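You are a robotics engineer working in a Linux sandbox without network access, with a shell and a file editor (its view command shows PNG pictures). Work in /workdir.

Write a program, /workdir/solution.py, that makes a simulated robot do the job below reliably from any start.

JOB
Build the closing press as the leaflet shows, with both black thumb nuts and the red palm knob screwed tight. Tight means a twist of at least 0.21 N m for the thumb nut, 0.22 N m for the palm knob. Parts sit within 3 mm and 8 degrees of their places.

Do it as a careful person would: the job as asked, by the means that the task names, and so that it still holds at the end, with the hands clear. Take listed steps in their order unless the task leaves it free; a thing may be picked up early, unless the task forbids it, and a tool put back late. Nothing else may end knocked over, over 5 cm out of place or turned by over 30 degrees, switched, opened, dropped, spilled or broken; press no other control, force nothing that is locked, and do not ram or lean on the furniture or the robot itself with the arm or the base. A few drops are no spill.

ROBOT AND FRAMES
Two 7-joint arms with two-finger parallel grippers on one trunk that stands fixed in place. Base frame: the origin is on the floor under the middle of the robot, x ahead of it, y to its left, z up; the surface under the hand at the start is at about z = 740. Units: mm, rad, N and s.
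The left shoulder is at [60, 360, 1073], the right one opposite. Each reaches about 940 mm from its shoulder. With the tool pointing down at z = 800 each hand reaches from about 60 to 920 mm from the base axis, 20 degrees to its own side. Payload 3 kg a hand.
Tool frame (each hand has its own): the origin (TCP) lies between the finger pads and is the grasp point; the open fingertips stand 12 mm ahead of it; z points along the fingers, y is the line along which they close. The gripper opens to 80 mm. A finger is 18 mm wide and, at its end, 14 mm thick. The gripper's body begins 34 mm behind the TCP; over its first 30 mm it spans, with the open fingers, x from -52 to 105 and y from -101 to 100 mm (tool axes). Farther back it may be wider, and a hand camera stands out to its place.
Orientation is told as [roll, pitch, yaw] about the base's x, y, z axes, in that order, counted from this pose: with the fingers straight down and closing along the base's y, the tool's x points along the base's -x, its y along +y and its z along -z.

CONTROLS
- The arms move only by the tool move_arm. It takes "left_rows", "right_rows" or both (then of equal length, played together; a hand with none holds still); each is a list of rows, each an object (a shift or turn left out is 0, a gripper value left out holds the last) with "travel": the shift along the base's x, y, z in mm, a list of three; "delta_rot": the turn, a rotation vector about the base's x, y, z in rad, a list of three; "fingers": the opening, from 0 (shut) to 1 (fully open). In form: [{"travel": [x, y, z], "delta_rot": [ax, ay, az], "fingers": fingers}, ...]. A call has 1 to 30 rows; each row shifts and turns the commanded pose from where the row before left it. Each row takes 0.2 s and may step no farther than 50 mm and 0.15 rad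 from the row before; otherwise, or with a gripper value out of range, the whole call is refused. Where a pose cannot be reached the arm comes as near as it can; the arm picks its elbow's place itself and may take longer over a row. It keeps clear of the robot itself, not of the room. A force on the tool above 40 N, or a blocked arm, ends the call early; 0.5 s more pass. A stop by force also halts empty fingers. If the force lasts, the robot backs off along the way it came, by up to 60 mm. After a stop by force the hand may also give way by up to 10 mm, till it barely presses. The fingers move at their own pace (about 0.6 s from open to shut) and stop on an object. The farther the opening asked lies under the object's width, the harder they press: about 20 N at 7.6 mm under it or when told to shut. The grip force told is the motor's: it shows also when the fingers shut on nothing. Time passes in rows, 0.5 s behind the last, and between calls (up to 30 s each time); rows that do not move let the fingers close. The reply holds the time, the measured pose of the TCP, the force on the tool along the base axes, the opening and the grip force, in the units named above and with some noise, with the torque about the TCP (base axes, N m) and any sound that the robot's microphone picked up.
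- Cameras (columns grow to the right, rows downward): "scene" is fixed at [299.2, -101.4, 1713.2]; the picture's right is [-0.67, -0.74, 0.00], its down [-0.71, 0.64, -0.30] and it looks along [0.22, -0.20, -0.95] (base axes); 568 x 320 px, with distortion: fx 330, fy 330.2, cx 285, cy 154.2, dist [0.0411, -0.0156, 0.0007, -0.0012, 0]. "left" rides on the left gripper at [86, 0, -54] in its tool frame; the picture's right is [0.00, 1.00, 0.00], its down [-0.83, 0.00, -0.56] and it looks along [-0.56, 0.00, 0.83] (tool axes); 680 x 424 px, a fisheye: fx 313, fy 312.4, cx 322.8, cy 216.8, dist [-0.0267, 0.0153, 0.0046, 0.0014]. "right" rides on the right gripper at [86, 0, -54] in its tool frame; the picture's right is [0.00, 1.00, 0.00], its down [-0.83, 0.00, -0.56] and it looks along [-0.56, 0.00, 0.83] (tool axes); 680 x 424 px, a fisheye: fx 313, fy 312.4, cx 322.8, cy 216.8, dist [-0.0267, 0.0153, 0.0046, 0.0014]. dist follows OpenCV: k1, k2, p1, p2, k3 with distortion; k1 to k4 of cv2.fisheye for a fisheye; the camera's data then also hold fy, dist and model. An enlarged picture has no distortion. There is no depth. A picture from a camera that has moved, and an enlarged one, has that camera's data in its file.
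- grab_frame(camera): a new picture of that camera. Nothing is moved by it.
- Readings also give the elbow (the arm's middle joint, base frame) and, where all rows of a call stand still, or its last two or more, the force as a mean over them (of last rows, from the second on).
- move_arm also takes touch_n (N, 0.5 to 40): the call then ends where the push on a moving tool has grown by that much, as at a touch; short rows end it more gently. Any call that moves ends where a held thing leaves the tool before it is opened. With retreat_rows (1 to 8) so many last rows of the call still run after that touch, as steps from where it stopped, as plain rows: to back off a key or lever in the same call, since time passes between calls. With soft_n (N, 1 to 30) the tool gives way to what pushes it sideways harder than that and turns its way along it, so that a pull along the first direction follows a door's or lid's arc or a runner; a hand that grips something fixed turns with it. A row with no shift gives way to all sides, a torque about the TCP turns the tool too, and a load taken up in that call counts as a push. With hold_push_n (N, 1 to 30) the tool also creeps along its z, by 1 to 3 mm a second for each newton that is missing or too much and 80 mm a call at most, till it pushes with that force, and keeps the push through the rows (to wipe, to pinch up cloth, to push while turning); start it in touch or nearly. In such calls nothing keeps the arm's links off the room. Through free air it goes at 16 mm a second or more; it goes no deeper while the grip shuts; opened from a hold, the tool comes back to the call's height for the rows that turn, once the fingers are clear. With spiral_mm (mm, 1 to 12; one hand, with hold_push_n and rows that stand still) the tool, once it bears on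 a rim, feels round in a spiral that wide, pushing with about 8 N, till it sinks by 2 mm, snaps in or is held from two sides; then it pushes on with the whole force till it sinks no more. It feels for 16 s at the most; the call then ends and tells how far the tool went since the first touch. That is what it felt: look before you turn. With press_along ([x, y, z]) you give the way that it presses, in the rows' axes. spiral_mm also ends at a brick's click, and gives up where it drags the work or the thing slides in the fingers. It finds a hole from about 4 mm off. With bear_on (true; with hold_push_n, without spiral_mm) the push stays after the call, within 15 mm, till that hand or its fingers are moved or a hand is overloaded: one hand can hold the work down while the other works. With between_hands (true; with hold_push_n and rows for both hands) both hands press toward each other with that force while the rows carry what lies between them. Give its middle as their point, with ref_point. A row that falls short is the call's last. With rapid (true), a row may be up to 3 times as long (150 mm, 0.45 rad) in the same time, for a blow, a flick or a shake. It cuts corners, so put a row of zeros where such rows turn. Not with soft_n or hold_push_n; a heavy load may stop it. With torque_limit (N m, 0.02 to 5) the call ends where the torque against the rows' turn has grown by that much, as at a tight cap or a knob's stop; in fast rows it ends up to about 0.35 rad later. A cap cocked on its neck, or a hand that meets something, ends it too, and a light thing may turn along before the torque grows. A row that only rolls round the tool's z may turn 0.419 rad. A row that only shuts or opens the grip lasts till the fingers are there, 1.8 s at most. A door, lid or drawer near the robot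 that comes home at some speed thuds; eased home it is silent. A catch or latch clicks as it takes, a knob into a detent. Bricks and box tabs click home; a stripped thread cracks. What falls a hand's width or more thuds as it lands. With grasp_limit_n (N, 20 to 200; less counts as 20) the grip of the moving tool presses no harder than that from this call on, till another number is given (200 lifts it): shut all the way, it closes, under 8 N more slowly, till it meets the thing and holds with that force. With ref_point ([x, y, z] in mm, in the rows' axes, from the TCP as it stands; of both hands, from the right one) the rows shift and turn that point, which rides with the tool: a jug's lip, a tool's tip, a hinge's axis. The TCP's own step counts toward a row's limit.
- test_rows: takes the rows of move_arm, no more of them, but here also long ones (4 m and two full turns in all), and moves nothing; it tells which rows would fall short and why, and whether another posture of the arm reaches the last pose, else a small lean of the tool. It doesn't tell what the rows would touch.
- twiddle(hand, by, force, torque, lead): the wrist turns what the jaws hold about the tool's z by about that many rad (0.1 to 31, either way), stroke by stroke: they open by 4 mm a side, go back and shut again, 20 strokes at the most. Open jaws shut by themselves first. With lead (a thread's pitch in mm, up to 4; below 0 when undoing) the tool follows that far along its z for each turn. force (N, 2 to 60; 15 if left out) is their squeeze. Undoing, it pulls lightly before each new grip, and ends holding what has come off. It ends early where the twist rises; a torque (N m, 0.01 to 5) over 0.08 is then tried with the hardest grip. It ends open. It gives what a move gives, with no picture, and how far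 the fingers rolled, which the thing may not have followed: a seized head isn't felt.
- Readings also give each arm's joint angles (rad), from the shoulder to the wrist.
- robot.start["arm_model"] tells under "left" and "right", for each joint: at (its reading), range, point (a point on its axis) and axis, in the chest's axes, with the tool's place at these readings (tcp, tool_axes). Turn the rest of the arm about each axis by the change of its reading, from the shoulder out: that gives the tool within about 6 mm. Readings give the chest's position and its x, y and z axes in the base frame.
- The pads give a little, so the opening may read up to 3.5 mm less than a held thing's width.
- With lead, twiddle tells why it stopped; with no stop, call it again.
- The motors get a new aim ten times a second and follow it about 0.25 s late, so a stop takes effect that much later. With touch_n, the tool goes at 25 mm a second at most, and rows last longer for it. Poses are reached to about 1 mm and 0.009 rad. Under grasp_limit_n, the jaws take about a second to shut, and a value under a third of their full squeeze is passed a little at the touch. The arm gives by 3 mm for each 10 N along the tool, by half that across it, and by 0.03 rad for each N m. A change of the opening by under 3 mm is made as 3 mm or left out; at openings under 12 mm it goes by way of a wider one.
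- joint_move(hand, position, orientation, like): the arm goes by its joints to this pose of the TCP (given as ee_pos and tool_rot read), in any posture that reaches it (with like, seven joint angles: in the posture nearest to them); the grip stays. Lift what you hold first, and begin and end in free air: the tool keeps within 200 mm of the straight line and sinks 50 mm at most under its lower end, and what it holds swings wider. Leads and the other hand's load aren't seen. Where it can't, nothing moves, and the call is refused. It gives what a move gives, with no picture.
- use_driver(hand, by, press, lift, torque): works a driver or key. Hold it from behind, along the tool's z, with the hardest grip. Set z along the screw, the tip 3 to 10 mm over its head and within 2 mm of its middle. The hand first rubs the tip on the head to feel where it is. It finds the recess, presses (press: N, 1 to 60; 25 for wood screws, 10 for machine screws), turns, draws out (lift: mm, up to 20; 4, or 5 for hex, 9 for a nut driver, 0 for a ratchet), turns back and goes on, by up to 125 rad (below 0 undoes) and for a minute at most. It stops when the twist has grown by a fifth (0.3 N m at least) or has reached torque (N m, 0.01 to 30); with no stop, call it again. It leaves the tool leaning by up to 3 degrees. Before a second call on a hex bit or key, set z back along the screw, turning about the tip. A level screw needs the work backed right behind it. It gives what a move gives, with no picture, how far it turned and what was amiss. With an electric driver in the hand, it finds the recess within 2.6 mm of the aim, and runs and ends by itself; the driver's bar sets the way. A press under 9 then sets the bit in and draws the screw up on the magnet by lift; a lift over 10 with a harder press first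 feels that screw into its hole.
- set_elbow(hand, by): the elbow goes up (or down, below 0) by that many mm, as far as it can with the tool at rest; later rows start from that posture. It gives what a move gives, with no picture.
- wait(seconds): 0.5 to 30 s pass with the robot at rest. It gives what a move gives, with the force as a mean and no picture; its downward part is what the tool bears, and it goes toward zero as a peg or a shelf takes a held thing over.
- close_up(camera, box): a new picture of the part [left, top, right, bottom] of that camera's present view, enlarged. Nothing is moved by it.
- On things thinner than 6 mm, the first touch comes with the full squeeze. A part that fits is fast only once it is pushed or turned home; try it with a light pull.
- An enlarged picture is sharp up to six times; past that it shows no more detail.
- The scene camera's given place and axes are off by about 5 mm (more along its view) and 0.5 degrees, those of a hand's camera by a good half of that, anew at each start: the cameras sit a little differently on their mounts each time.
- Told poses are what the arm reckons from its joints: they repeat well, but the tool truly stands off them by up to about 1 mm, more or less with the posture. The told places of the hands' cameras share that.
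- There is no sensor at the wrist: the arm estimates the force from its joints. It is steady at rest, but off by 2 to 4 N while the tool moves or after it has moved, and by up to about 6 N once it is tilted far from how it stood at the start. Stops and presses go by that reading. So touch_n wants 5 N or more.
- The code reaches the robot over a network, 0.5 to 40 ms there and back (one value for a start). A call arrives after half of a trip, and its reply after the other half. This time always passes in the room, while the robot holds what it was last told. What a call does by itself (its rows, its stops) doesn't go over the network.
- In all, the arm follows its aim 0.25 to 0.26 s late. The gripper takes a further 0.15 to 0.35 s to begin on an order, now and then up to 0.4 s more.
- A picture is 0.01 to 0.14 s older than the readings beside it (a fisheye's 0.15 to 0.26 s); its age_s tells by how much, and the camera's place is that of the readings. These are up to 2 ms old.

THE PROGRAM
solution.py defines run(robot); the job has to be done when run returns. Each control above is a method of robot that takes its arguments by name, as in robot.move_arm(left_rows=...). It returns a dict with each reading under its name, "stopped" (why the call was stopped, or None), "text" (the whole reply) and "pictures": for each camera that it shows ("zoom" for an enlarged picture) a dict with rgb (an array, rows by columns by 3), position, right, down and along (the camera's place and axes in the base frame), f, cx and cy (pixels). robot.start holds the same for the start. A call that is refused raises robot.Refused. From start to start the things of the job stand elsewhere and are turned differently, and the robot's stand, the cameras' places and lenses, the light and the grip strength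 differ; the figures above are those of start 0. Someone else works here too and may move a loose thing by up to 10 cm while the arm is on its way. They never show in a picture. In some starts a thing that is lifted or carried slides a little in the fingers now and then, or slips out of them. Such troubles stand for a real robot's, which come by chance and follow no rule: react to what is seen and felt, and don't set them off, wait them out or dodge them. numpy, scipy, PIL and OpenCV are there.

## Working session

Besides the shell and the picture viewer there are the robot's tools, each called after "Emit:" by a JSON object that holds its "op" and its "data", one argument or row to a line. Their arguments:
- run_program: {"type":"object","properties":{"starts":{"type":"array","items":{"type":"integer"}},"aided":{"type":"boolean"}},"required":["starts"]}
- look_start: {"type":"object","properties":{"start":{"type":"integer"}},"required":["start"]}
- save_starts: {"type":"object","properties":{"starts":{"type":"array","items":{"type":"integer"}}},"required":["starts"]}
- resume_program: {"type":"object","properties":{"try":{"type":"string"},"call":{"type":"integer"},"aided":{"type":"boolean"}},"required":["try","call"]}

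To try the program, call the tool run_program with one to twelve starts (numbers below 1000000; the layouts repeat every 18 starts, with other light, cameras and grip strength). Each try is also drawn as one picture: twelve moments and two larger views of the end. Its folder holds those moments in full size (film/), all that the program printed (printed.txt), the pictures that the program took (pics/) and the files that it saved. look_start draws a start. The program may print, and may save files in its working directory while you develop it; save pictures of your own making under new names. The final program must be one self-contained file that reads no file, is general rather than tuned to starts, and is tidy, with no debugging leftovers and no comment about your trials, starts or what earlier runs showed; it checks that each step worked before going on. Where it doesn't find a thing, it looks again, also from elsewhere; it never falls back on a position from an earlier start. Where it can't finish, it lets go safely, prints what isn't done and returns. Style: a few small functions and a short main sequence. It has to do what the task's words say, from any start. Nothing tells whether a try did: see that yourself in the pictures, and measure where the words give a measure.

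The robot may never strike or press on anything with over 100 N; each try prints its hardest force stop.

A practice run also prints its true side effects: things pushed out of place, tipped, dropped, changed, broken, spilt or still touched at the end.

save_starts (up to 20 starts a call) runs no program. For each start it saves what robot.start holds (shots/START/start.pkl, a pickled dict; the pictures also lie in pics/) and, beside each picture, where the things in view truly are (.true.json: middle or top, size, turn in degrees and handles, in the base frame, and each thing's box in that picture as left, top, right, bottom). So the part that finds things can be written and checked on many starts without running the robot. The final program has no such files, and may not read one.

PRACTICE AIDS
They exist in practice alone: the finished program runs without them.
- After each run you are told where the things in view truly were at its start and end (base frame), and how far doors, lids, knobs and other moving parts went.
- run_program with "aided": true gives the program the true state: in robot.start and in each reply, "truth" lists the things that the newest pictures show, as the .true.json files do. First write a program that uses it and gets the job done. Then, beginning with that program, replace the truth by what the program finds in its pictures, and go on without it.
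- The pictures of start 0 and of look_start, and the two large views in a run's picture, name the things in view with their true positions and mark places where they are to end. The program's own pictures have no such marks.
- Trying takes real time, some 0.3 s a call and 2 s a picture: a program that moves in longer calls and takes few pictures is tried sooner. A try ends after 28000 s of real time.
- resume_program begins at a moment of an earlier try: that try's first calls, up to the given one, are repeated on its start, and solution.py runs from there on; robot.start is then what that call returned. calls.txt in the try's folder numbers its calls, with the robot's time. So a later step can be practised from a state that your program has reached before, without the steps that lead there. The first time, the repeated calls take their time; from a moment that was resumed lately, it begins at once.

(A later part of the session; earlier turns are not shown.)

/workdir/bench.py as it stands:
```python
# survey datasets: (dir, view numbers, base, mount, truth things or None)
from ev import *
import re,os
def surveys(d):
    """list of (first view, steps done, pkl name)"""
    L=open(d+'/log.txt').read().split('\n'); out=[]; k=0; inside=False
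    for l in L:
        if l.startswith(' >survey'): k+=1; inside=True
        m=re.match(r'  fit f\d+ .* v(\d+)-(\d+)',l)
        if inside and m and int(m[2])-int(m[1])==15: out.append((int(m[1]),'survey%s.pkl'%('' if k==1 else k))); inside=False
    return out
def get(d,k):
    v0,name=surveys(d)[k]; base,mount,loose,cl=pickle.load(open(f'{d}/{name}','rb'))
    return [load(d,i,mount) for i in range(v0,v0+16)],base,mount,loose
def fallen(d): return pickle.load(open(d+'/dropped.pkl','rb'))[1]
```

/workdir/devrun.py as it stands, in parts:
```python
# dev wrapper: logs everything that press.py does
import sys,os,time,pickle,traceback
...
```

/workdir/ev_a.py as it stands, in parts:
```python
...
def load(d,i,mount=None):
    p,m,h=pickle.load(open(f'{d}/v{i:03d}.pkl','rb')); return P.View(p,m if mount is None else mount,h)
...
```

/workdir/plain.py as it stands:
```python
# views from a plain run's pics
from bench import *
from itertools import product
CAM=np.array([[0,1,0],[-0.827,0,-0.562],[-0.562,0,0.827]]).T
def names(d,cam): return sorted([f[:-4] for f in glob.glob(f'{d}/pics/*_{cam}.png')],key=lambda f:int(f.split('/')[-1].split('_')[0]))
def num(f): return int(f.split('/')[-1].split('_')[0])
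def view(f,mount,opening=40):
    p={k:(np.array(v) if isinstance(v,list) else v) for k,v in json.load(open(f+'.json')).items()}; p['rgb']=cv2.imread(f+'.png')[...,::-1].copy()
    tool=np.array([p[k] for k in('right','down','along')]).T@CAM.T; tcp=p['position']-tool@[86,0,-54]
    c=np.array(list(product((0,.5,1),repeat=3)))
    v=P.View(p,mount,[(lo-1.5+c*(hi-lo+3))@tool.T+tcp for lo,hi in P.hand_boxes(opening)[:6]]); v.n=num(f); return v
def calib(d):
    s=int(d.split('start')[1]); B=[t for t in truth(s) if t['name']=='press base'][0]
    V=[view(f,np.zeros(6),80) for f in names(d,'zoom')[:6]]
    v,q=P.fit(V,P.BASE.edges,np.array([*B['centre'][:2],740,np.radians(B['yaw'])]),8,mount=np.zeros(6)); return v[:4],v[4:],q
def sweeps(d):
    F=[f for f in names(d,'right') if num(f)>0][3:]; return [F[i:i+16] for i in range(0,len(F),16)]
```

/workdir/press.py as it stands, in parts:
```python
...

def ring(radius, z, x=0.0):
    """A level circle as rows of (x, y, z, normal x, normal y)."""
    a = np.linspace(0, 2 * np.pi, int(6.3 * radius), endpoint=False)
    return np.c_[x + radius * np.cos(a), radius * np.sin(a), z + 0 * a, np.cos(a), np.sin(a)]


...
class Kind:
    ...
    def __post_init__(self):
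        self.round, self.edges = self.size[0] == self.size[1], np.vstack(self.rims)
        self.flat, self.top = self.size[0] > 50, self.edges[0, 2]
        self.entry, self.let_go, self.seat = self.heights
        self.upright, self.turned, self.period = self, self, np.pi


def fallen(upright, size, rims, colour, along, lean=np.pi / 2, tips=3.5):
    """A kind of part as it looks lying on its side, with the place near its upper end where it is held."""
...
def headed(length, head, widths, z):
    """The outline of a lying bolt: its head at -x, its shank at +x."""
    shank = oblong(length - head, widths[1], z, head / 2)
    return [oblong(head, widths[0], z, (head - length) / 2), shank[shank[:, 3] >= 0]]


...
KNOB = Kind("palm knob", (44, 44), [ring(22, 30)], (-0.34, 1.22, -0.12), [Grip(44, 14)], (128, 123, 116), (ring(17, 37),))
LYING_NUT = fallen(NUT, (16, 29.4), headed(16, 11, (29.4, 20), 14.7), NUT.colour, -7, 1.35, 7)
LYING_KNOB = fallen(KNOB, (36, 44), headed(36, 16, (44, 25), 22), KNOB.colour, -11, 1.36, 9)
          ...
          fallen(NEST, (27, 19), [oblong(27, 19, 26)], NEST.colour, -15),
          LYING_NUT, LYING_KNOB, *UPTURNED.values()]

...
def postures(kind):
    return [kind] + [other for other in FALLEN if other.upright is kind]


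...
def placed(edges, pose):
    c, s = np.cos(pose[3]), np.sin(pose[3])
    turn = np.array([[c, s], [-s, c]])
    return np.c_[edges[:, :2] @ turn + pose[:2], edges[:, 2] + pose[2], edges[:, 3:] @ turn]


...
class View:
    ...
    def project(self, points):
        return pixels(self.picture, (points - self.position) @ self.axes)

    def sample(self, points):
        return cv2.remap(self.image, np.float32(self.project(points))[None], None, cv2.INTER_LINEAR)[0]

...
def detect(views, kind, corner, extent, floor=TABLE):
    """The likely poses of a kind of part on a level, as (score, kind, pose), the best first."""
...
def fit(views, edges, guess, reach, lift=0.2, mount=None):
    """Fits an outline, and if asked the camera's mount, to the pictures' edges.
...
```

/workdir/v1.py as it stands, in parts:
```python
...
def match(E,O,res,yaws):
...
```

```bash
cd /workdir && ls runs/016_start110 | grep -v -E '^(v|f|h)[0-9]+'; python - <<'E'
from plain import *
for d in sorted(glob.glob('runs/016_*')):
    try: print(d,[(x[0],np.round(x[1][:2])) if not isinstance(x,dict) else x for x in fallen(d)])
    except Exception as e: print(d,e)
E
grep -l "DROPPED palm\|palm knob is not in\|fallen palm knob \[.*<identify" runs/*/log.txt; grep -H "<identify (fallen palm" runs/*/log.txt | cut -c1-150; grep -h "meas.*palm knob" runs/01[78]*/log.txt | awk '{print $(NF-1),$NF}' | tr '\n' ' '; cat sol_drop.py | head -40
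```

```text
calls.txt
close.pkl
dropped.pkl
film
film.png
log.txt
pics
printed.txt
solution.py
survey.pkl
survey2.pkl
survey3.pkl
runs/016_start110 [{'name': 'press base', 'centre': [418.0, -299.0, 796.0], 'size': [210.0, 90.0, 112.0], 'yaw': -100.0, 'tilt': 0, 'foot_top_z': [740.0, 852.0]}, {'name': 'die block', 'centre': [264.0, -266.0, 748.0], 'size': [116.0, 36.0, 16.0], 'yaw': -93.0, 'tilt': 0, 'foot_top_z': [740.0, 756.0]}, {'name': 'ram plate', 'centre': [547.0, -278.0, 762.0], 'size': [196.0, 40.0, 44.0], 'yaw': -88.0, 'tilt': 0, 'foot_top_z': [740.0, 784.0]}, {'name': 'keeper bar', 'centre': [351.0, -547.0, 745.0], 'size': [62.0, 24.0, 10.0], 'yaw': -145.0, 'tilt': 0, 'foot_top_z': [740.0, 750.0]}, {'name': 'lock nest', 'centre': [390.0, -153.0, 753.0], 'size': [26.0, 19.0, 27.0], 'yaw': -107.0, 'tilt': 0, 'foot_top_z': [740.0, 767.0]}, {'name': 'locating pin', 'centre': [423.0, -81.0, 746.0], 'size': [14.0, 14.0, 38.0], 'yaw': 80.0, 'tilt': 83, 'foot_top_z': [735.0, 758.0]}, {'name': 'punch', 'centre': [389.0, -24.0, 762.0], 'size': [14.0, 14.0, 44.0], 'yaw': 18.0, 'tilt': 0, 'foot_top_z': [740.0, 784.0]}, {'name': 'stop collar', 'centre': [448.0, -104.0, 754.0], 'size': [22.0, 21.0, 28.0], 'yaw': 100.0, 'tilt': 0, 'foot_top_z': [740.0, 768.0]}, {'name': 'return spring', 'centre': [269.0, -399.0, 758.0], 'size': [22.0, 21.0, 36.0], 'yaw': 150.0, 'tilt': 0, 'foot_top_z': [740.0, 776.0]}, {'name': 'lock nest', 'centre': [153.0, -123.0, 749.0], 'size': [26.0, 19.0, 27.0], 'yaw': 130.0, 'tilt': 90, 'foot_top_z': [740.0, 759.0]}, {'name': 'locating pin', 'centre': [390.0, -84.0, 746.0], 'size': [14.0, 14.0, 38.0], 'yaw': 154.0, 'tilt': 83, 'foot_top_z': [735.0, 758.0]}, {'name': 'punch', 'centre': [587.0, 47.0, 746.0], 'size': [14.0, 14.0, 44.0], 'yaw': -7.0, 'tilt':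 85, 'foot_top_z': [734.0, 758.0]}, {'name': 'stop collar', 'centre': [482.0, -162.0, 750.0], 'size': [22.0, 21.0, 28.0], 'yaw': 111.0, 'tilt': 90, 'foot_top_z': [740.0, 761.0]}, {'name': 'return spring', 'centre': [299.0, -393.0, 758.0], 'size': [22.0, 21.0, 36.0], 'yaw': -29.0, 'tilt': 0, 'foot_top_z': [740.0, 776.0]}, {'name': 'thumb nut', 'centre': [374.0, -461.0, 748.0], 'size': [30.0, 30.0, 16.0], 'yaw': -169.0, 'tilt': 180, 'foot_top_z': [740.0, 756.0]}, {'name': 'thumb nut', 'centre': [544.0, -413.0, 748.0], 'size': [30.0, 30.0, 16.0], 'yaw': -15.0, 'tilt': 0, 'foot_top_z': [740.0, 756.0]}]
runs/016_start111 [{'name': 'press base', 'centre': [526.0, -303.0, 796.0], 'size': [210.0, 90.0, 112.0], 'yaw': -93.0, 'tilt': 0, 'foot_top_z': [740.0, 852.0]}, {'name': 'die block', 'centre': [358.0, -242.0, 748.0], 'size': [116.0, 36.0, 16.0], 'yaw': -92.0, 'tilt': 0, 'foot_top_z': [740.0, 756.0]}, {'name': 'ram plate', 'centre': [642.0, -337.0, 762.0], 'size': [196.0, 40.0, 44.0], 'yaw': -93.0, 'tilt': 0, 'foot_top_z': [740.0, 784.0]}, {'name': 'keeper bar', 'centre': [419.0, -517.0, 745.0], 'size': [62.0, 24.0, 10.0], 'yaw': -138.0, 'tilt': 0, 'foot_top_z': [740.0, 750.0]}, {'name': 'lock nest', 'centre': [363.0, -165.0, 753.0], 'size': [26.0, 19.0, 27.0], 'yaw': -116.0, 'tilt': 0, 'foot_top_z': [740.0, 767.0]}, {'name': 'locating pin', 'centre': [567.0, 10.0, 746.0], 'size': [14.0, 14.0, 38.0], 'yaw': 172.0, 'tilt': 83, 'foot_top_z': [735.0, 757.0]}, {'name': 'punch', 'centre': [429.0, -220.0, 746.0], 'size': [14.0, 14.0, 44.0], 'yaw': -42.0, 'tilt': 85, 'foot_top_z': [737.0, 755.0]}, {'name': 'stop collar', 'centre': [534.0, -129.0, 754.0], 'size': [22.0, 21.0, 28.0], 'yaw': -91.0, 'tilt': 0, 'foot_top_z': [740.0, 768.0]}, {'name': 'return spring', 'centre': [317.0, -286.0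, 750.0], 'size': [22.0, 21.0, 36.0], 'yaw': 153.0, 'tilt': 90, 'foot_top_z': [736.0, 765.0]}, {'name': 'lock nest', 'centre': [604.0, -95.0, 753.0], 'size': [26.0, 19.0, 27.0], 'yaw': -31.0, 'tilt': 0, 'foot_top_z': [740.0, 767.0]}, {'name': 'locating pin', 'centre': [535.0, -4.0, 759.0], 'size': [14.0, 14.0, 38.0], 'yaw': -157.0, 'tilt': 0, 'foot_top_z': [740.0, 778.0]}, {'name': 'punch', 'centre': [408.0, -228.0, 762.0], 'size': [14.0, 14.0, 44.0], 'yaw': 141.0, 'tilt': 0, 'foot_top_z': [740.0, 784.0]}, {'name': 'stop collar', 'centre': [617.0, -238.0, 751.0], 'size': [22.0, 21.0, 28.0], 'yaw': 135.0, 'tilt': 90, 'foot_top_z': [739.0, 762.0]}, {'name': 'return spring', 'centre': [481.0, -472.0, 758.0], 'size': [22.0, 21.0, 36.0], 'yaw': 60.0, 'tilt': 0, 'foot_top_z': [740.0, 776.0]}, {'name': 'thumb nut', 'centre': [68.0, -947.0, 14.0], 'size': [30.0, 30.0, 16.0], 'yaw': 88.0, 'tilt': 90, 'foot_top_z': [-6.0, 33.0]}, {'name': 'thumb nut', 'centre': [345.0, -470.0, 748.0], 'size': [30.0, 30.0, 16.0], 'yaw': -176.0, 'tilt': 0, 'foot_top_z': [740.0, 756.0]}]
runs/016_start112 [{'name': 'press base', 'centre': [495.0, -290.0, 796.0], 'size': [210.0, 90.0, 112.0], 'yaw': -90.0, 'tilt': 0, 'foot_top_z': [740.0, 852.0]}, {'name': 'die block', 'centre': [353.0, -302.0, 748.0], 'size': [116.0, 36.0, 16.0], 'yaw': -92.0, 'tilt': 0, 'foot_top_z': [740.0, 756.0]}, {'name': 'ram plate', 'centre': [621.0, -296.0, 762.0], 'size': [196.0, 40.0, 44.0], 'yaw': -89.0, 'tilt': 0, 'foot_top_z': [740.0, 784.0]}, {'name': 'keeper bar', 'centre': [480.0, -452.0, 745.0], 'size': [62.0, 24.0, 10.0], 'yaw': -134.0, 'tilt': 0, 'foot_top_z': [740.0, 750.0]}, {'name': 'lock nest', 'centre': [302.0, -52.0, 753.0], 'size': [26.0, 19.0, 27.0], 'yaw': 55.0, 'tilt': 0, 'foot_top_z': [740.0, 767.0]}, {'name':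 'locating pin', 'centre': [538.0, -136.0, 759.0], 'size': [14.0, 14.0, 38.0], 'yaw': 173.0, 'tilt': 0, 'foot_top_z': [740.0, 778.0]}, {'name': 'punch', 'centre': [370.0, -178.0, 762.0], 'size': [14.0, 14.0, 44.0], 'yaw': -21.0, 'tilt': 0, 'foot_top_z': [740.0, 784.0]}, {'name': 'stop collar', 'centre': [618.0, -125.0, 754.0], 'size': [22.0, 21.0, 28.0], 'yaw': 30.0, 'tilt': 0, 'foot_top_z': [740.0, 768.0]}, {'name': 'return spring', 'centre': [511.0, -576.0, 750.0], 'size': [22.0, 21.0, 36.0], 'yaw': -98.0, 'tilt': 90, 'foot_top_z': [740.0, 761.0]}, {'name': 'lock nest', 'centre': [660.0, -296.0, 749.0], 'size': [26.0, 19.0, 27.0], 'yaw': 89.0, 'tilt': 90, 'foot_top_z': [740.0, 759.0]}, {'name': 'locating pin', 'centre': [306.0, -82.0, 746.0], 'size': [14.0, 14.0, 38.0], 'yaw': -25.0, 'tilt': 83, 'foot_top_z': [734.0, 758.0]}, {'name': 'punch', 'centre': [432.0, -306.0, 746.0], 'size': [14.0, 14.0, 44.0], 'yaw': 51.0, 'tilt': 85, 'foot_top_z': [736.0, 755.0]}, {'name': 'stop collar', 'centre': [559.0, -286.0, 754.0], 'size': [22.0, 21.0, 28.0], 'yaw': 167.0, 'tilt': 0, 'foot_top_z': [740.0, 768.0]}, {'name': 'return spring', 'centre': [418.0, -522.0, 758.0], 'size': [22.0, 21.0, 36.0], 'yaw': 105.0, 'tilt': 0, 'foot_top_z': [740.0, 776.0]}, {'name': 'thumb nut', 'centre': [327.0, -428.0, 748.0], 'size': [30.0, 30.0, 16.0], 'yaw': 71.0, 'tilt': 180, 'foot_top_z': [740.0, 756.0]}, {'name': 'thumb nut', 'centre': [631.0, -538.0, 748.0], 'size': [30.0, 30.0, 16.0], 'yaw': -168.0, 'tilt': 0, 'foot_top_z': [740.0, 756.0]}]
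runs/016_start113 [{'name': 'press base', 'centre': [604.0, -320.0, 796.0], 'size': [210.0, 90.0, 112.0], 'yaw': -98.0, 'tilt': 0, 'foot_top_z': [740.0, 852.0]}, {'name': 'die block', 'centre': [414.0, -108.0, 748.0], 'size': [116.0, 36.0, 16.0], 'yaw': -91.0, 'tilt': 0, 'foot_top_z': [740.0, 756.0]}, {'name': 'ram plate', 'centre': [724.0, -340.0, 762.0], 'size': [196.0, 40.0, 44.0], 'yaw': -103.0, 'tilt': 0, 'foot_top_z': [740.0, 784.0]}, {'name': 'keeper bar', 'centre': [499.0, -266.0, 745.0], 'size': [62.0, 24.0, 10.0], 'yaw': 177.0, 'tilt': 0, 'foot_top_z': [740.0, 750.0]}, {'name': 'lock nest', 'centre': [589.0, -128.0, 753.0], 'size': [26.0, 19.0, 27.0], 'yaw': 154.0, 'tilt': 0, 'foot_top_z': [740.0, 767.0]}, {'name': 'locating pin', 'centre': [806.0, -71.0, 746.0], 'size': [14.0, 14.0, 38.0], 'yaw': 172.0, 'tilt': 83, 'foot_top_z': [734.0, 758.0]}, {'name': 'punch', 'centre': [424.0, -212.0, 762.0], 'size': [14.0, 14.0, 44.0], 'yaw': -54.0, 'tilt': 0, 'foot_top_z': [740.0, 784.0]}, {'name': 'stop collar', 'centre': [450.0, -383.0, 750.0], 'size': [22.0, 21.0, 28.0], 'yaw': 45.0, 'tilt': 90, 'foot_top_z': [737.0, 764.0]}, {'name': 'return spring', 'centre': [745.0, -506.0, 758.0], 'size': [22.0, 21.0, 36.0], 'yaw': 149.0, 'tilt': 0, 'foot_top_z': [740.0, 776.0]}, {'name': 'lock nest', 'centre': [727.0, -220.0, 753.0], 'size': [26.0, 19.0, 27.0], 'yaw': 92.0, 'tilt': 90, 'foot_top_z': [740.0, 766.0]}, {'name': 'locating pin', 'centre': [512.0, -323.0, 759.0], 'size': [14.0, 14.0, 38.0], 'yaw': -122.0, 'tilt': 0, 'foot_top_z': [740.0, 778.0]}, {'name': 'punch', 'centre': [529.0, -293.0, 746.0], 'size': [14.0, 14.0, 44.0], 'yaw': 121.0, 'tilt': 85, 'foot_top_z': [736.0, 755.0]}, {'name': 'stop collar', 'centre': [676.0, -132.0, 754.0], 'size': [22.0, 21.0, 28.0], 'yaw':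 -8.0, 'tilt': 0, 'foot_top_z': [740.0, 768.0]}, {'name': 'return spring', 'centre': [403.0, -557.0, 758.0], 'size': [22.0, 21.0, 36.0], 'yaw': -136.0, 'tilt': 0, 'foot_top_z': [740.0, 776.0]}, {'name': 'thumb nut', 'centre': [811.0, -566.0, 748.0], 'size': [30.0, 30.0, 16.0], 'yaw': -175.0, 'tilt': 0, 'foot_top_z': [740.0, 756.0]}, {'name': 'thumb nut', 'centre': [419.0, -631.0, 748.0], 'size': [30.0, 30.0, 16.0], 'yaw': 28.0, 'tilt': 0, 'foot_top_z': [740.0, 756.0]}]
runs/016_start114 [{'name': 'press base', 'centre': [495.0, -290.0, 796.0], 'size': [210.0, 90.0, 112.0], 'yaw': -90.0, 'tilt': 0, 'foot_top_z': [740.0, 852.0]}, {'name': 'die block', 'centre': [367.0, -232.0, 748.0], 'size': [116.0, 36.0, 16.0], 'yaw': 40.0, 'tilt': 0, 'foot_top_z': [740.0, 756.0]}, {'name': 'ram plate', 'centre': [620.0, -344.0, 762.0], 'size': [196.0, 40.0, 44.0], 'yaw': -86.0, 'tilt': 0, 'foot_top_z': [740.0, 784.0]}, {'name': 'keeper bar', 'centre': [360.0, -383.0, 745.0], 'size': [62.0, 24.0, 10.0], 'yaw': -7.0, 'tilt': 0, 'foot_top_z': [740.0, 750.0]}, {'name': 'lock nest', 'centre': [472.0, -76.0, 749.0], 'size': [26.0, 19.0, 27.0], 'yaw': 111.0, 'tilt': 90, 'foot_top_z': [740.0, 759.0]}, {'name': 'locating pin', 'centre': [558.0, -19.0, 746.0], 'size': [14.0, 14.0, 38.0], 'yaw': 152.0, 'tilt': 83, 'foot_top_z': [736.0, 756.0]}, {'name': 'punch', 'centre': [586.0, -146.0, 746.0], 'size': [14.0, 14.0, 44.0], 'yaw': 169.0, 'tilt': 85, 'foot_top_z': [735.0, 756.0]}, {'name': 'stop collar', 'centre': [649.0, -87.0, 750.0], 'size': [22.0, 21.0, 28.0], 'yaw': -33.0, 'tilt': 90, 'foot_top_z': [740.0, 761.0]}, {'name': 'return spring', 'centre': [471.0, -530.0, 758.0], 'size': [22.0, 21.0, 36.0], 'yaw': 69.0, 'tilt': 0, 'foot_top_z': [740.0, 776.0]}, {'name': 'lock nest', 'centre': [558.0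, -106.0, 753.0], 'size': [26.0, 19.0, 27.0], 'yaw': 131.0, 'tilt': 0, 'foot_top_z': [740.0, 767.0]}, {'name': 'locating pin', 'centre': [538.0, -56.0, 746.0], 'size': [14.0, 14.0, 38.0], 'yaw': 9.0, 'tilt': 83, 'foot_top_z': [736.0, 756.0]}, {'name': 'punch', 'centre': [325.0, -151.0, 762.0], 'size': [14.0, 14.0, 44.0], 'yaw': -85.0, 'tilt': 0, 'foot_top_z': [740.0, 784.0]}, {'name': 'stop collar', 'centre': [641.0, -152.0, 754.0], 'size': [22.0, 21.0, 28.0], 'yaw': 169.0, 'tilt': 0, 'foot_top_z': [740.0, 768.0]}, {'name': 'return spring', 'centre': [538.0, -532.0, 750.0], 'size': [22.0, 21.0, 36.0], 'yaw': 100.0, 'tilt': 90, 'foot_top_z': [736.0, 765.0]}, {'name': 'thumb nut', 'centre': [410.0, -431.0, 748.0], 'size': [30.0, 30.0, 16.0], 'yaw': 154.0, 'tilt': 0, 'foot_top_z': [740.0, 756.0]}, {'name': 'thumb nut', 'centre': [528.0, -497.0, 748.0], 'size': [30.0, 30.0, 16.0], 'yaw': 136.0, 'tilt': 0, 'foot_top_z': [740.0, 756.0]}]
runs/016_start115 [{'name': 'press base', 'centre': [695.0, -332.0, 796.0], 'size': [210.0, 90.0, 112.0], 'yaw': -90.0, 'tilt': 0, 'foot_top_z': [740.0, 852.0]}, {'name': 'die block', 'centre': [547.0, -249.0, 748.0], 'size': [116.0, 36.0, 16.0], 'yaw': 146.0, 'tilt': 0, 'foot_top_z': [740.0, 756.0]}, {'name': 'ram plate', 'centre': [811.0, -368.0, 762.0], 'size': [196.0, 40.0, 44.0], 'yaw': 105.0, 'tilt': 0, 'foot_top_z': [740.0, 784.0]}, {'name': 'keeper bar', 'centre': [731.0, -514.0, 745.0], 'size': [62.0, 24.0, 10.0], 'yaw': 28.0, 'tilt': 0, 'foot_top_z': [740.0, 750.0]}, {'name': 'lock nest', 'centre': [848.0, -183.0, 749.0], 'size': [26.0, 19.0, 27.0], 'yaw': -82.0, 'tilt': 90, 'foot_top_z': [740.0, 759.0]}, {'name': 'locating pin', 'centre': [804.0, -45.0, 746.0], 'size': [14.0, 14.0, 38.0], 'yaw': -31.0, 'tilt': 83, 'foot_top_z': [736.0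, 756.0]}, {'name': 'punch', 'centre': [821.0, -45.0, 751.0], 'size': [14.0, 14.0, 44.0], 'yaw': -114.0, 'tilt': 101, 'foot_top_z': [737.0, 765.0]}, {'name': 'stop collar', 'centre': [506.0, -116.0, 754.0], 'size': [22.0, 21.0, 28.0], 'yaw': 89.0, 'tilt': 0, 'foot_top_z': [740.0, 768.0]}, {'name': 'return spring', 'centre': [626.0, -652.0, 750.0], 'size': [22.0, 21.0, 36.0], 'yaw': 17.0, 'tilt': 90, 'foot_top_z': [736.0, 765.0]}, {'name': 'lock nest', 'centre': [788.0, -166.0, 753.0], 'size': [26.0, 19.0, 27.0], 'yaw': -161.0, 'tilt': 0, 'foot_top_z': [740.0, 767.0]}, {'name': 'locating pin', 'centre': [535.0, -458.0, 759.0], 'size': [14.0, 14.0, 38.0], 'yaw': -113.0, 'tilt': 0, 'foot_top_z': [740.0, 778.0]}, {'name': 'punch', 'centre': [595.0, -458.0, 762.0], 'size': [14.0, 14.0, 44.0], 'yaw': -150.0, 'tilt': 0, 'foot_top_z': [740.0, 784.0]}, {'name': 'stop collar', 'centre': [774.0, -31.0, 750.0], 'size': [22.0, 21.0, 28.0], 'yaw': -28.0, 'tilt': 90, 'foot_top_z': [736.0, 765.0]}, {'name': 'return spring', 'centre': [605.0, -323.0, 758.0], 'size': [22.0, 21.0, 36.0], 'yaw': -96.0, 'tilt': 0, 'foot_top_z': [740.0, 776.0]}, {'name': 'thumb nut', 'centre': [778.0, -227.0, 748.0], 'size': [30.0, 30.0, 16.0], 'yaw': -68.0, 'tilt': 0, 'foot_top_z': [740.0, 756.0]}, {'name': 'thumb nut', 'centre': [569.0, -591.0, 748.0], 'size': [30.0, 30.0, 16.0], 'yaw': -133.0, 'tilt': 0, 'foot_top_z': [740.0, 756.0]}]
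runs/016_start116 [{'name': 'press base', 'centre': [643.0, -343.0, 796.0], 'size': [210.0, 90.0, 112.0], 'yaw': -83.0, 'tilt': 0, 'foot_top_z': [740.0, 852.0]}, {'name': 'die block', 'centre': [506.0, -274.0, 748.0], 'size': [116.0, 36.0, 16.0], 'yaw': -113.0, 'tilt': 0, 'foot_top_z': [740.0, 756.0]}, {'name': 'ram plate', 'centre': [744.0, -361.0, 762.0], 'size': [196.0, 40.0, 44.0], 'yaw': -92.0, 'tilt': 0, 'foot_top_z': [740.0, 784.0]}, {'name': 'keeper bar', 'centre': [544.0, -497.0, 745.0], 'size': [62.0, 24.0, 10.0], 'yaw': 106.0, 'tilt': 0, 'foot_top_z': [740.0, 750.0]}, {'name': 'lock nest', 'centre': [705.0, -153.0, 753.0], 'size': [26.0, 19.0, 27.0], 'yaw': 54.0, 'tilt': 0, 'foot_top_z': [740.0, 767.0]}, {'name': 'locating pin', 'centre': [725.0, -86.0, 746.0], 'size': [14.0, 14.0, 38.0], 'yaw': 173.0, 'tilt': 83, 'foot_top_z': [734.0, 758.0]}, {'name': 'punch', 'centre': [649.0, -71.0, 746.0], 'size': [14.0, 14.0, 44.0], 'yaw': -65.0, 'tilt': 85, 'foot_top_z': [735.0, 756.0]}, {'name': 'stop collar', 'centre': [265.0, 433.0, 10.0], 'size': [22.0, 21.0, 28.0], 'yaw': -44.0, 'tilt': 90, 'foot_top_z': [-4.0, 25.0]}, {'name': 'return spring', 'centre': [746.0, -612.0, 758.0], 'size': [22.0, 21.0, 36.0], 'yaw': 74.0, 'tilt': 0, 'foot_top_z': [740.0, 776.0]}, {'name': 'lock nest', 'centre': [747.0, -220.0, 749.0], 'size': [26.0, 19.0, 27.0], 'yaw': -4.0, 'tilt': 90, 'foot_top_z': [740.0, 759.0]}, {'name': 'locating pin', 'centre': [516.0, -53.0, 759.0], 'size': [14.0, 14.0, 38.0], 'yaw': -90.0, 'tilt': 0, 'foot_top_z': [740.0, 778.0]}, {'name': 'punch', 'centre': [470.0, -94.0, 762.0], 'size': [14.0, 14.0, 44.0], 'yaw': -109.0, 'tilt': 0, 'foot_top_z': [740.0, 784.0]}, {'name': 'stop collar', 'centre': [780.0, -213.0, 754.0], 'size': [22.0, 21.0, 28.0], 'yaw': -43.0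, 'tilt': 0, 'foot_top_z': [740.0, 768.0]}, {'name': 'return spring', 'centre': [809.0, -585.0, 750.0], 'size': [22.0, 21.0, 36.0], 'yaw': 173.0, 'tilt': 90, 'foot_top_z': [736.0, 765.0]}, {'name': 'thumb nut', 'centre': [665.0, -569.0, 748.0], 'size': [30.0, 30.0, 16.0], 'yaw': 71.0, 'tilt': 0, 'foot_top_z': [740.0, 756.0]}, {'name': 'thumb nut', 'centre': [499.0, -582.0, 748.0], 'size': [30.0, 30.0, 16.0], 'yaw': -143.0, 'tilt': 0, 'foot_top_z': [740.0, 756.0]}]
runs/016_start117 [{'name': 'press base', 'centre': [539.0, -426.0, 796.0], 'size': [210.0, 90.0, 112.0], 'yaw': -94.0, 'tilt': 0, 'foot_top_z': [740.0, 852.0]}, {'name': 'die block', 'centre': [421.0, -412.0, 748.0], 'size': [116.0, 36.0, 16.0], 'yaw': 106.0, 'tilt': 0, 'foot_top_z': [740.0, 756.0]}, {'name': 'ram plate', 'centre': [680.0, -506.0, 762.0], 'size': [196.0, 40.0, 44.0], 'yaw': -85.0, 'tilt': 0, 'foot_top_z': [740.0, 784.0]}, {'name': 'keeper bar', 'centre': [487.0, -611.0, 745.0], 'size': [62.0, 24.0, 10.0], 'yaw': -18.0, 'tilt': 0, 'foot_top_z': [740.0, 750.0]}, {'name': 'lock nest', 'centre': [709.0, -247.0, 753.0], 'size': [26.0, 19.0, 27.0], 'yaw': -19.0, 'tilt': 0, 'foot_top_z': [740.0, 767.0]}, {'name': 'locating pin', 'centre': [532.0, -275.0, 759.0], 'size': [14.0, 14.0, 38.0], 'yaw': -65.0, 'tilt': 0, 'foot_top_z': [740.0, 778.0]}, {'name': 'punch', 'centre': [490.0, -336.0, 746.0], 'size': [14.0, 14.0, 44.0], 'yaw': 164.0, 'tilt': 85, 'foot_top_z': [735.0, 757.0]}, {'name': 'stop collar', 'centre': [571.0, -303.0, 750.0], 'size': [22.0, 21.0, 28.0], 'yaw': 7.0, 'tilt': 90, 'foot_top_z': [737.0, 764.0]}, {'name': 'return spring', 'centre': [366.0, -627.0, 758.0], 'size': [22.0, 21.0, 36.0], 'yaw': 54.0, 'tilt': 0, 'foot_top_z': [740.0, 776.0]}, {'name': 'lock nest', 'centre': [479.0, -605.0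, 763.0], 'size': [26.0, 19.0, 27.0], 'yaw': -158.0, 'tilt': 90, 'foot_top_z': [750.0, 776.0]}, {'name': 'locating pin', 'centre': [585.0, -72.0, 746.0], 'size': [14.0, 14.0, 38.0], 'yaw': -9.0, 'tilt': 83, 'foot_top_z': [734.0, 758.0]}, {'name': 'punch', 'centre': [598.0, -603.0, 762.0], 'size': [14.0, 14.0, 44.0], 'yaw': -8.0, 'tilt': 0, 'foot_top_z': [740.0, 784.0]}, {'name': 'stop collar', 'centre': [614.0, -168.0, 754.0], 'size': [22.0, 21.0, 28.0], 'yaw': -37.0, 'tilt': 0, 'foot_top_z': [740.0, 768.0]}, {'name': 'return spring', 'centre': [671.0, -1116.0, 10.0], 'size': [22.0, 21.0, 36.0], 'yaw': 92.0, 'tilt': 90, 'foot_top_z': [-4.0, 25.0]}, {'name': 'thumb nut', 'centre': [403.0, -695.0, 748.0], 'size': [30.0, 30.0, 16.0], 'yaw': -115.0, 'tilt': 0, 'foot_top_z': [740.0, 756.0]}, {'name': 'thumb nut', 'centre': [265.0, -876.0, 8.0], 'size': [30.0, 30.0, 16.0], 'yaw': 23.0, 'tilt': 180, 'foot_top_z': [0.0, 16.0]}]
runs/015_start100/log.txt
runs/015_start101/log.txt
runs/015_start102/log.txt
runs/015_start103/log.txt
runs/015_start104/log.txt
runs/015_start105/log.txt
runs/015_start106/log.txt
runs/015_start107/log.txt
runs/015_start108/log.txt
runs/015_start109/log.txt
runs/016_start110/log.txt
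runs/016_start111/log.txt
runs/016_start112/log.txt
runs/016_start113/log.txt
runs/016_start114/log.txt
runs/016_start115/log.txt
runs/016_start116/log.txt
runs/016_start117/log.txt
runs/018_start122/log.txt
[0.96 0.69] [0.96 0.69] [0.96 0.69] [0.96 0.69] [0.96 0.69] [0.96 0.69] 0.7 ] 0. ]) [0.67 0.63] 0.8 ] 0. ]) [0.68 0.66] [0.94 0.69] 0. ]) [0.63 0.66] [0.94 0.72] 0.7 ] [0.96 0.67] [0.33 0.28] [0.9 0.85] [0.89 0.91] [0.93 0.69] [0.64 0.72] [0.9 0.92] [0.94 0.92] [0.95 0.94] 0.01] NONE [0.97 0.69] [0.66 0.62] [0.96 0.72] [0.64 0.66] 0.6 ] [0.57 0.58] [0.95 0.69] [0.64 0.66] [0.97 0.69] [0.66 0.63] # dev: drop parts on purpose, to collect pictures of fallen parts with their true poses
import sys; sys.path.insert(0,'/workdir'); sys.dont_write_bytecode=True
import press as P, devrun, pickle, numpy as np, traceback
def run(robot):
    r=devrun.instrument(P,robot,held_pics=False)
    try: main(r)
    except Exception: print('CRASH',traceback.format_exc())
def main(r):
    rng=np.random.default_rng(int(abs(r.start['pictures']['scene']['position'][0])*1000))
    P.park_left(r); job=P.Job(r); job.find_base(); job.survey(); arm=job.arm
    dropped=[]
    for kind in (P.PIN,P.PUNCH,P.SPRING,P.COLLAR,P.NEST,P.NUT,P.KNOB):
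        parts=[p for p in job.loose if p[0] is kind]
        if not parts: continue
        part=parts[rng.integers(len(parts))]
        plan=job.plan([part],part[1])
        if not plan: continue
        rise0=arm.rise
        n=int(rng.integers(1,5))
        def rise():
            h=arm.aim.copy(); up=P.raised(h,h[2]+40+20*n); t=up.copy(); t[4]+=rng.uniform(0.35,0.6)*(-1 if h[4]>0.2 or P.strain(t+[0,0,0,0,0.5])>0.7 else 1)
            arm.move(up,t); arm.fingers(plan[1].width+12)
        arm.rise=rise
        try: job.take(*plan[:3])
        except P.Failed as e: print('x',e)
        arm.rise=rise0; job.load=[]; arm.rise()
        dropped.append((kind.name,part[1],n))
    T={}
    def note(o):
        for t in o.get('truth',[]) if isinstance(o.get('truth',[]),list) else o['truth'].get('things',[]): T[(t['name'],tuple(np.round(np.array(t['centre'])/6)))]=t
    g0=r.r.grab_frame
    class G:
        def __getattr__(s,n): return getattr(robot0,n)
        def grab_frame(s,**k):
            o=g0(**k)
            try: note(o)
            except Exception: print('TRUTH?',repr(o.get('truth'))[:600])
            return o
    robot0=r.r; r.r=G()
    arm.fingers(30)
```

```bash
cd /workdir; sed -n 41,70p sol_drop.py | cut -c1-200; python - <<'E'
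from plain import *
ims=[]
for d in sorted(glob.glob('runs/016_*')):
    try: views,base,mount,loose=get(d,1)
    except Exception as e: print(d,e); continue
    best=None
    for v in views:
        m=cv2.blur(np.float32((v.image[...,1]>np.median(v.image[...,1])+0.8)&(np.abs(v.image[...,2]-np.median(v.image[...,2]))<0.6))*v.image[...,3],(31,31)); y,x=np.unravel_index(m.argmax(),m.shape)
        s=m.max()-np.hypot(x-323,y-290)/400
        if best is None or s>best[0]: best=(s,v,x,y)
    s,v,x,y=best; ims.append(gam(cv2.resize(cv2.getRectSubPix(v.picture['rgb'][...,::-1].copy(),(110,110),(float(x),float(y))),(190,190),interpolation=cv2.INTER_CUBIC)))
ims.append(gam(cv2.resize(pickle.load(open('runs/018_start122/v159.pkl','rb'))[0]['rgb'][...,::-1],(190,190))))
cv2.imwrite('pics/t.png',np.hstack(ims))
E
```

```text
    job.survey(); job.survey()
    pickle.dump((dropped,list(T.values())),open('dropped.pkl','wb'))
    close=[]
    for name,pose,n in dropped:
        c=[np.array(t['centre']) for t in T.values() if t['name']==name]
        at=min(c,key=lambda q:np.linalg.norm(q[:2]-pose[:2])) if c else pose[:3]
        b=np.arctan2(*(at-P.SHOULDER)[1::-1])
        for yaw in (b+0.3,b+1.5):
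            hand=np.r_[at[:2]+70*P.heading(yaw)[:2],885,yaw,0.3]
            if P.strain(hand)>1 or P.gaps(hand,30,job.obstacles(None)).min()<8: continue
            arm.move(P.raised(hand),hand)
            v=job.look(); z=job.look((P.KNOB,np.r_[at[:2],720,0])); close.append((name,at,v.n,z.n)); arm.rise()
    pickle.dump(close,open('close.pkl','wb')); print('END')
```

View /workdir/pics/t.png

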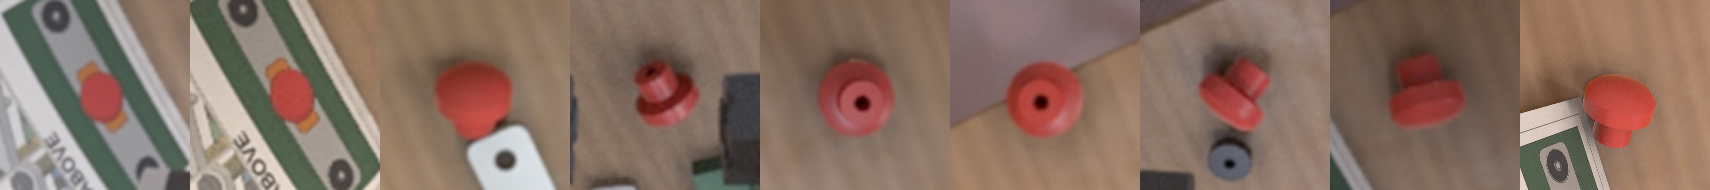

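```bash
cd /workdir && export OMP_NUM_THREADS=1; python - <<'E'
s=open('press.py').read()
def rep(a,b):
    global s
    assert s.count(a)==1,(s.count(a),a)
    s=s.replace(a,b)
rep('''def ring(radius, z, x=0.0):
    """A level circle as rows of (x, y, z, normal x, normal y)."""
    a = np.linspace(0, 2 * np.pi, int(6.3 * radius), endpoint=False)
    return np.c_[x + radius * np.cos(a), radius * np.sin(a), z + 0 * a, np.cos(a), np.sin(a)]
''','''def ring(radius, z, x=0.0, squash=1.0):
    """A level circle, or an ellipse that is shorter along x, as rows of (x, y, z, normal x, normal y)."""
    a = np.linspace(0, 2 * np.pi, int(6.3 * radius), endpoint=False)
    normal = np.arctan2(squash * np.sin(a), np.cos(a))
    return np.c_[x + squash * radius * np.cos(a), radius * np.sin(a), z + 0 * a, np.cos(normal), np.sin(normal)]
''')
rep('''          LYING_NUT, LYING_KNOB,''','''          fallen(KNOB, (44, 44), [ring(22, 24, -6.5, 0.7), headed(44, 30, (44, 25), 15)[1]], KNOB.colour, -5, 1.13, 9),
          LYING_NUT, LYING_KNOB,''')
rep("self.round, self.edges = self.size[0] == self.size[1], np.vstack(self.rims)","self.round, self.edges = self.size[0] == self.size[1], np.vstack(self.rims)")
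s=s.replace("fallen(KNOB, (44, 44), [ring(22, 24, -6.5, 0.7), headed(44, 30,","fallen(KNOB, (45, 44), [ring(22, 24, -6.5, 0.7), headed(45, 30,")
open('press.py','w').write(s)
E
cat > tknob.py <<'E'
from plain import *
K=P.postures(P.KNOB); NM=['stand','lean','side','up']
def best(views,c,ext): return [(lambda f:f[0] if f else (0,k,np.zeros(4)))(P.detect(views,k,c,ext)) for k in K]
ims=[]
def draw(v,k,p):
    im=gam(v.picture['rgb'][...,::-1]).copy(); at=v.project(P.placed(k.edges,p)[:,:3]); c=at.mean(0); h=np.ptp(at,axis=0).max()*0.9
    M=np.array([[130/h,0,130-c[0]*130/h],[0,130/h,130-c[1]*130/h]]); im=cv2.warpAffine(im,M,(260,260))
    for q in at: cv2.circle(im,tuple((M@np.r_[q,1]).astype(int).tolist()),1,(0,255,0),-1)
    ims.append(im)
def ident(tag,v,at):
    B=best([v],at-52,(104,104)); F=[P.fit([v],k.edges,p,2) if s else (p,0) for s,k,p in B]
    print('   ',tag,' | '.join('%s s%.2f q%.2f'%(n,b[0],f[1]) for n,b,f in zip(NM,B,F)),'boss %.2f'%P.fit([v],K[3].studs[0],F[3][0],2)[1] if B[3][0] else ''); i=np.argmax([b[0] for b in B]); draw(v,K[i],F[i][0])
for d in sorted(glob.glob('runs/016_*'))+['runs/018_start122']:
    k=1 if '016' in d else [i for i,(v0,_) in enumerate(surveys(d)) if v0<159][-1]
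    views,base,mount,loose=get(d,k); B=best(views,base[:2]-[300,390],(600,820))
    print(d,' | '.join('%s s%.2f %s'%(n,b[0],b[2][:2].round()) for n,b in zip(NM,B))); at=max(B,key=lambda b:b[0])[2]
    if '018' in d: ident('id',load(d,159),at[:2]); continue
    V=[load(d,c[2]) for c in pickle.load(open(d+'/close.pkl','rb')) if c[0]=='palm knob']+views
    V.sort(key=lambda v:np.linalg.norm(v.position[:2]-at[:2])/(v.position[2]-740)+(v.sample(at[None,:3])[0,3]<1)); ident('near %.0f'%np.linalg.norm(V[0].position[:2]-at[:2]),V[0],at[:2])
while len(ims)%5: ims.append(0*ims[0])
cv2.imwrite('pics/t.png',np.vstack([np.hstack(ims[i:i+5]) for i in range(0,len(ims),5)]))
E
python tknob.py
```

```text
runs/016_start110 stand s0.03 [ 643. -372.] | lean s0.06 [ 646. -378.] | side s0.02 [ 322. -132.] | up s0.03 [ 538. -414.]
    near 156 stand s0.05 q0.43 | lean s0.18 q0.26 | side s0.03 q0.16 | up s0.02 q0.21 boss 0.09
runs/016_start111 stand s0.06 [ 734. -427.] | lean s0.05 [ 725. -428.] | side s0.03 [ 369. -131.] | up s0.03 [ 349. -477.]
    near 149 stand s0.05 q0.22 | lean s0.34 q0.30 | side s0.08 q0.15 | up s0.03 q0.20 boss 0.43
runs/016_start112 stand s0.28 [ 618. -422.] | lean s0.29 [ 622. -419.] | side s0.17 [ 622. -417.] | up s0.26 [ 622. -420.]
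    near 75 stand s0.65 q0.32 | lean s0.44 q0.43 | side s0.20 q0.10 | up s0.40 q0.15 boss 0.21
runs/016_start113 stand s0.30 [ 622. -517.] | lean s0.31 [ 621. -516.] | side s0.22 [ 622. -519.] | up s0.16 [ 621. -517.]
    near 22 stand s0.19 q0.27 | lean s0.33 q0.31 | side s0.50 q0.38 | up s0.17 q0.17 boss 0.23
runs/016_start114 stand s0.27 [ 365. -531.] | lean s0.22 [ 363. -529.] | side s0.02 [462. -81.] | up s0.26 [ 361. -527.]
    near 4 stand s0.69 q0.98 | lean s0.43 q0.13 | side s0.15 q0.13 | up s0.59 q0.79 boss 0.59
runs/016_start115 stand s0.25 [ 746. -661.] | lean s0.26 [ 747. -659.] | side s0.03 [ 582. -182.] | up s0.28 [ 751. -662.]
    near 39 stand s0.66 q0.98 | lean s0.43 q0.14 | side s0.18 q0.17 | up s0.44 q0.75 boss 0.59
runs/016_start116 stand s0.18 [ 634. -617.] | lean s0.35 [ 636. -616.] | side s0.21 [ 634. -617.] | up s0.22 [ 637. -615.]
    near 17 stand s0.46 q0.23 | lean s0.54 q0.24 | side s0.27 q0.12 | up s0.29 q0.16 boss 0.18
runs/016_start117 stand s0.22 [ 685. -705.] | lean s0.26 [ 688. -707.] | side s0.17 [ 686. -709.] | up s0.22 [ 686. -706.]
    near 5 stand s0.51 q0.22 | lean s0.56 q0.47 | side s0.28 q0.20 | up s0.37 q0.17 boss 0.14
runs/018_start122 stand s0.38 [ 747. -506.] | lean s0.24 [ 747. -506.] | side s0.13 [ 749. -502.] | up s0.23 [ 749. -506.]
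    id stand s0.55 q0.36 | lean s0.50 q0.51 | side s0.25 q0.26 | up s0.35 q0.25 boss 0.22
```

View /workdir/pics/t.png

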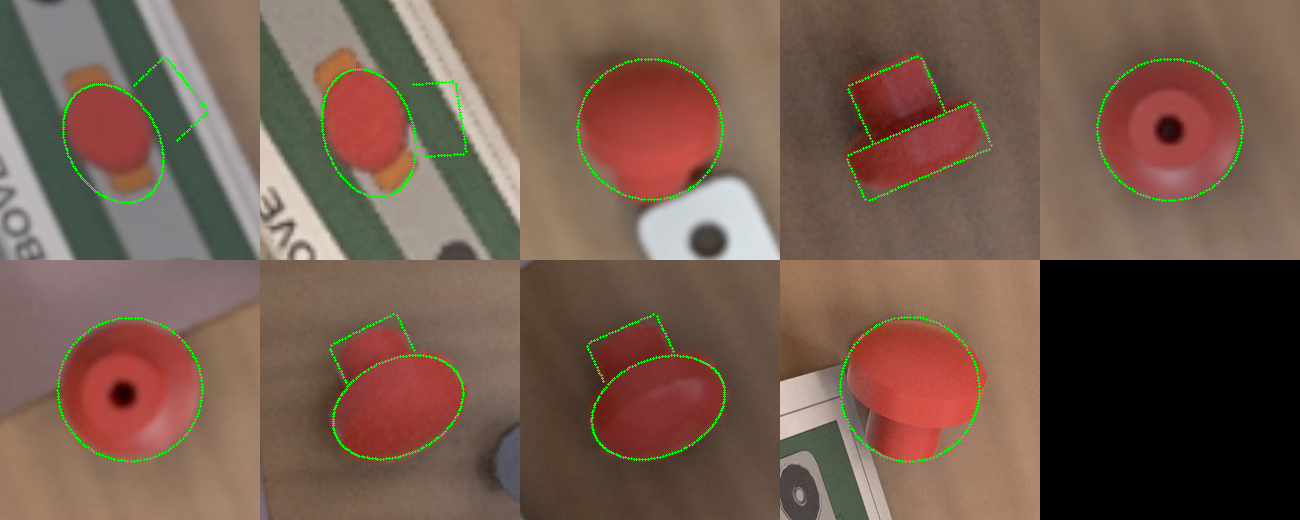

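```bash
cd /workdir && cat tfalse.py; python - <<'E'
import re,glob,collections
Q=collections.defaultdict(list)
for f in glob.glob('runs/01[78]*/log.txt')+glob.glob('runs/021*/log.txt'):
    L=open(f).read().split('\n')
    for i,l in enumerate(L):
        m=re.match(r' <identify \((.*?) \[',l)
        if m:
            for j in range(i-1,i-12,-1):
                q=re.match(r'  fit .* q (\S+)',L[j])
                if q: Q[m[1]].append(float(q[1])); break
for k,v in Q.items(): print(k,sorted(set(v)))
E
```

```text
from bench import *
import time
seen=set()
for d in sorted(glob.glob('runs/01[4-8]_start*'),reverse=True):
    s=int(d.split('start')[1])
    if s%18 in seen: continue
    try: views,base,mount,loose=get(d,0)
    except Exception as e: continue
    seen.add(s%18)
    area=base[:2]-[300,390],(600,820)
    pts=P.relief(views,*area)
    found=sorted(P.candidates(views,[k for k,_,_ in P.STEPS],pts,*area),key=lambda i:-i[0])
    K={k.name:k for k,_,_ in P.STEPS}
    parts=[(P.BASE,base)]+[(K[n],p) for n,p in loose if n in K]
    true=[(round(float(sc),2),k.name) for sc,k,p in found if any(k is o and np.hypot(*(p-q)[:2])<4 for o,q in parts)]
    rank=[i for i,(sc,k,p) in enumerate(found) if any(k is o and np.hypot(*(p-q)[:2])<4 for o,q in parts)]
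    false=[(round(float(sc),2),k.name) for sc,k,p in found if not any(P.covers(*o,p[None],4)[0] for o in parts)]
    print(d,'n',len(found),'lowest true',true[-3:],'rank',rank[-1],'| false',len(false),false[:5],flush=True)
locating pin [0.95, 0.96, 0.97, 0.98]
lock nest [0.77, 0.84, 0.88, 0.9, 0.93, 0.94, 0.95, 0.96]
fallen locating pin [0.5, 0.54, 0.6, 0.72]
fallen lock nest [0.49, 0.98]
stop collar [0.99]
punch [0.56, 0.58, 0.72, 0.75, 0.76, 0.78, 0.79, 0.8, 0.83, 0.85, 0.87, 0.88, 0.9]
return spring [0.24, 0.3, 0.32, 0.34, 0.82, 0.84, 0.85, 0.87]
fallen return spring [0.16, 0.19, 0.21, 0.25, 0.28, 0.3, 0.31, 0.4, 0.46, 0.5]
fallen punch [0.01, 0.11, 0.17, 0.2, 0.21, 0.27, 0.32, 0.33, 0.35, 0.37, 0.42, 0.45, 0.47, 0.5, 0.51, 0.54, 0.59, 0.61]
keeper bar [0.56, 0.85, 0.95, 0.97, 0.98, 0.99]
palm knob [0.36, 0.98, 0.99]
die block [0.93, 0.95]
fallen stop collar [0.87]
fallen thumb nut [0.65, 0.66, 0.69]
```

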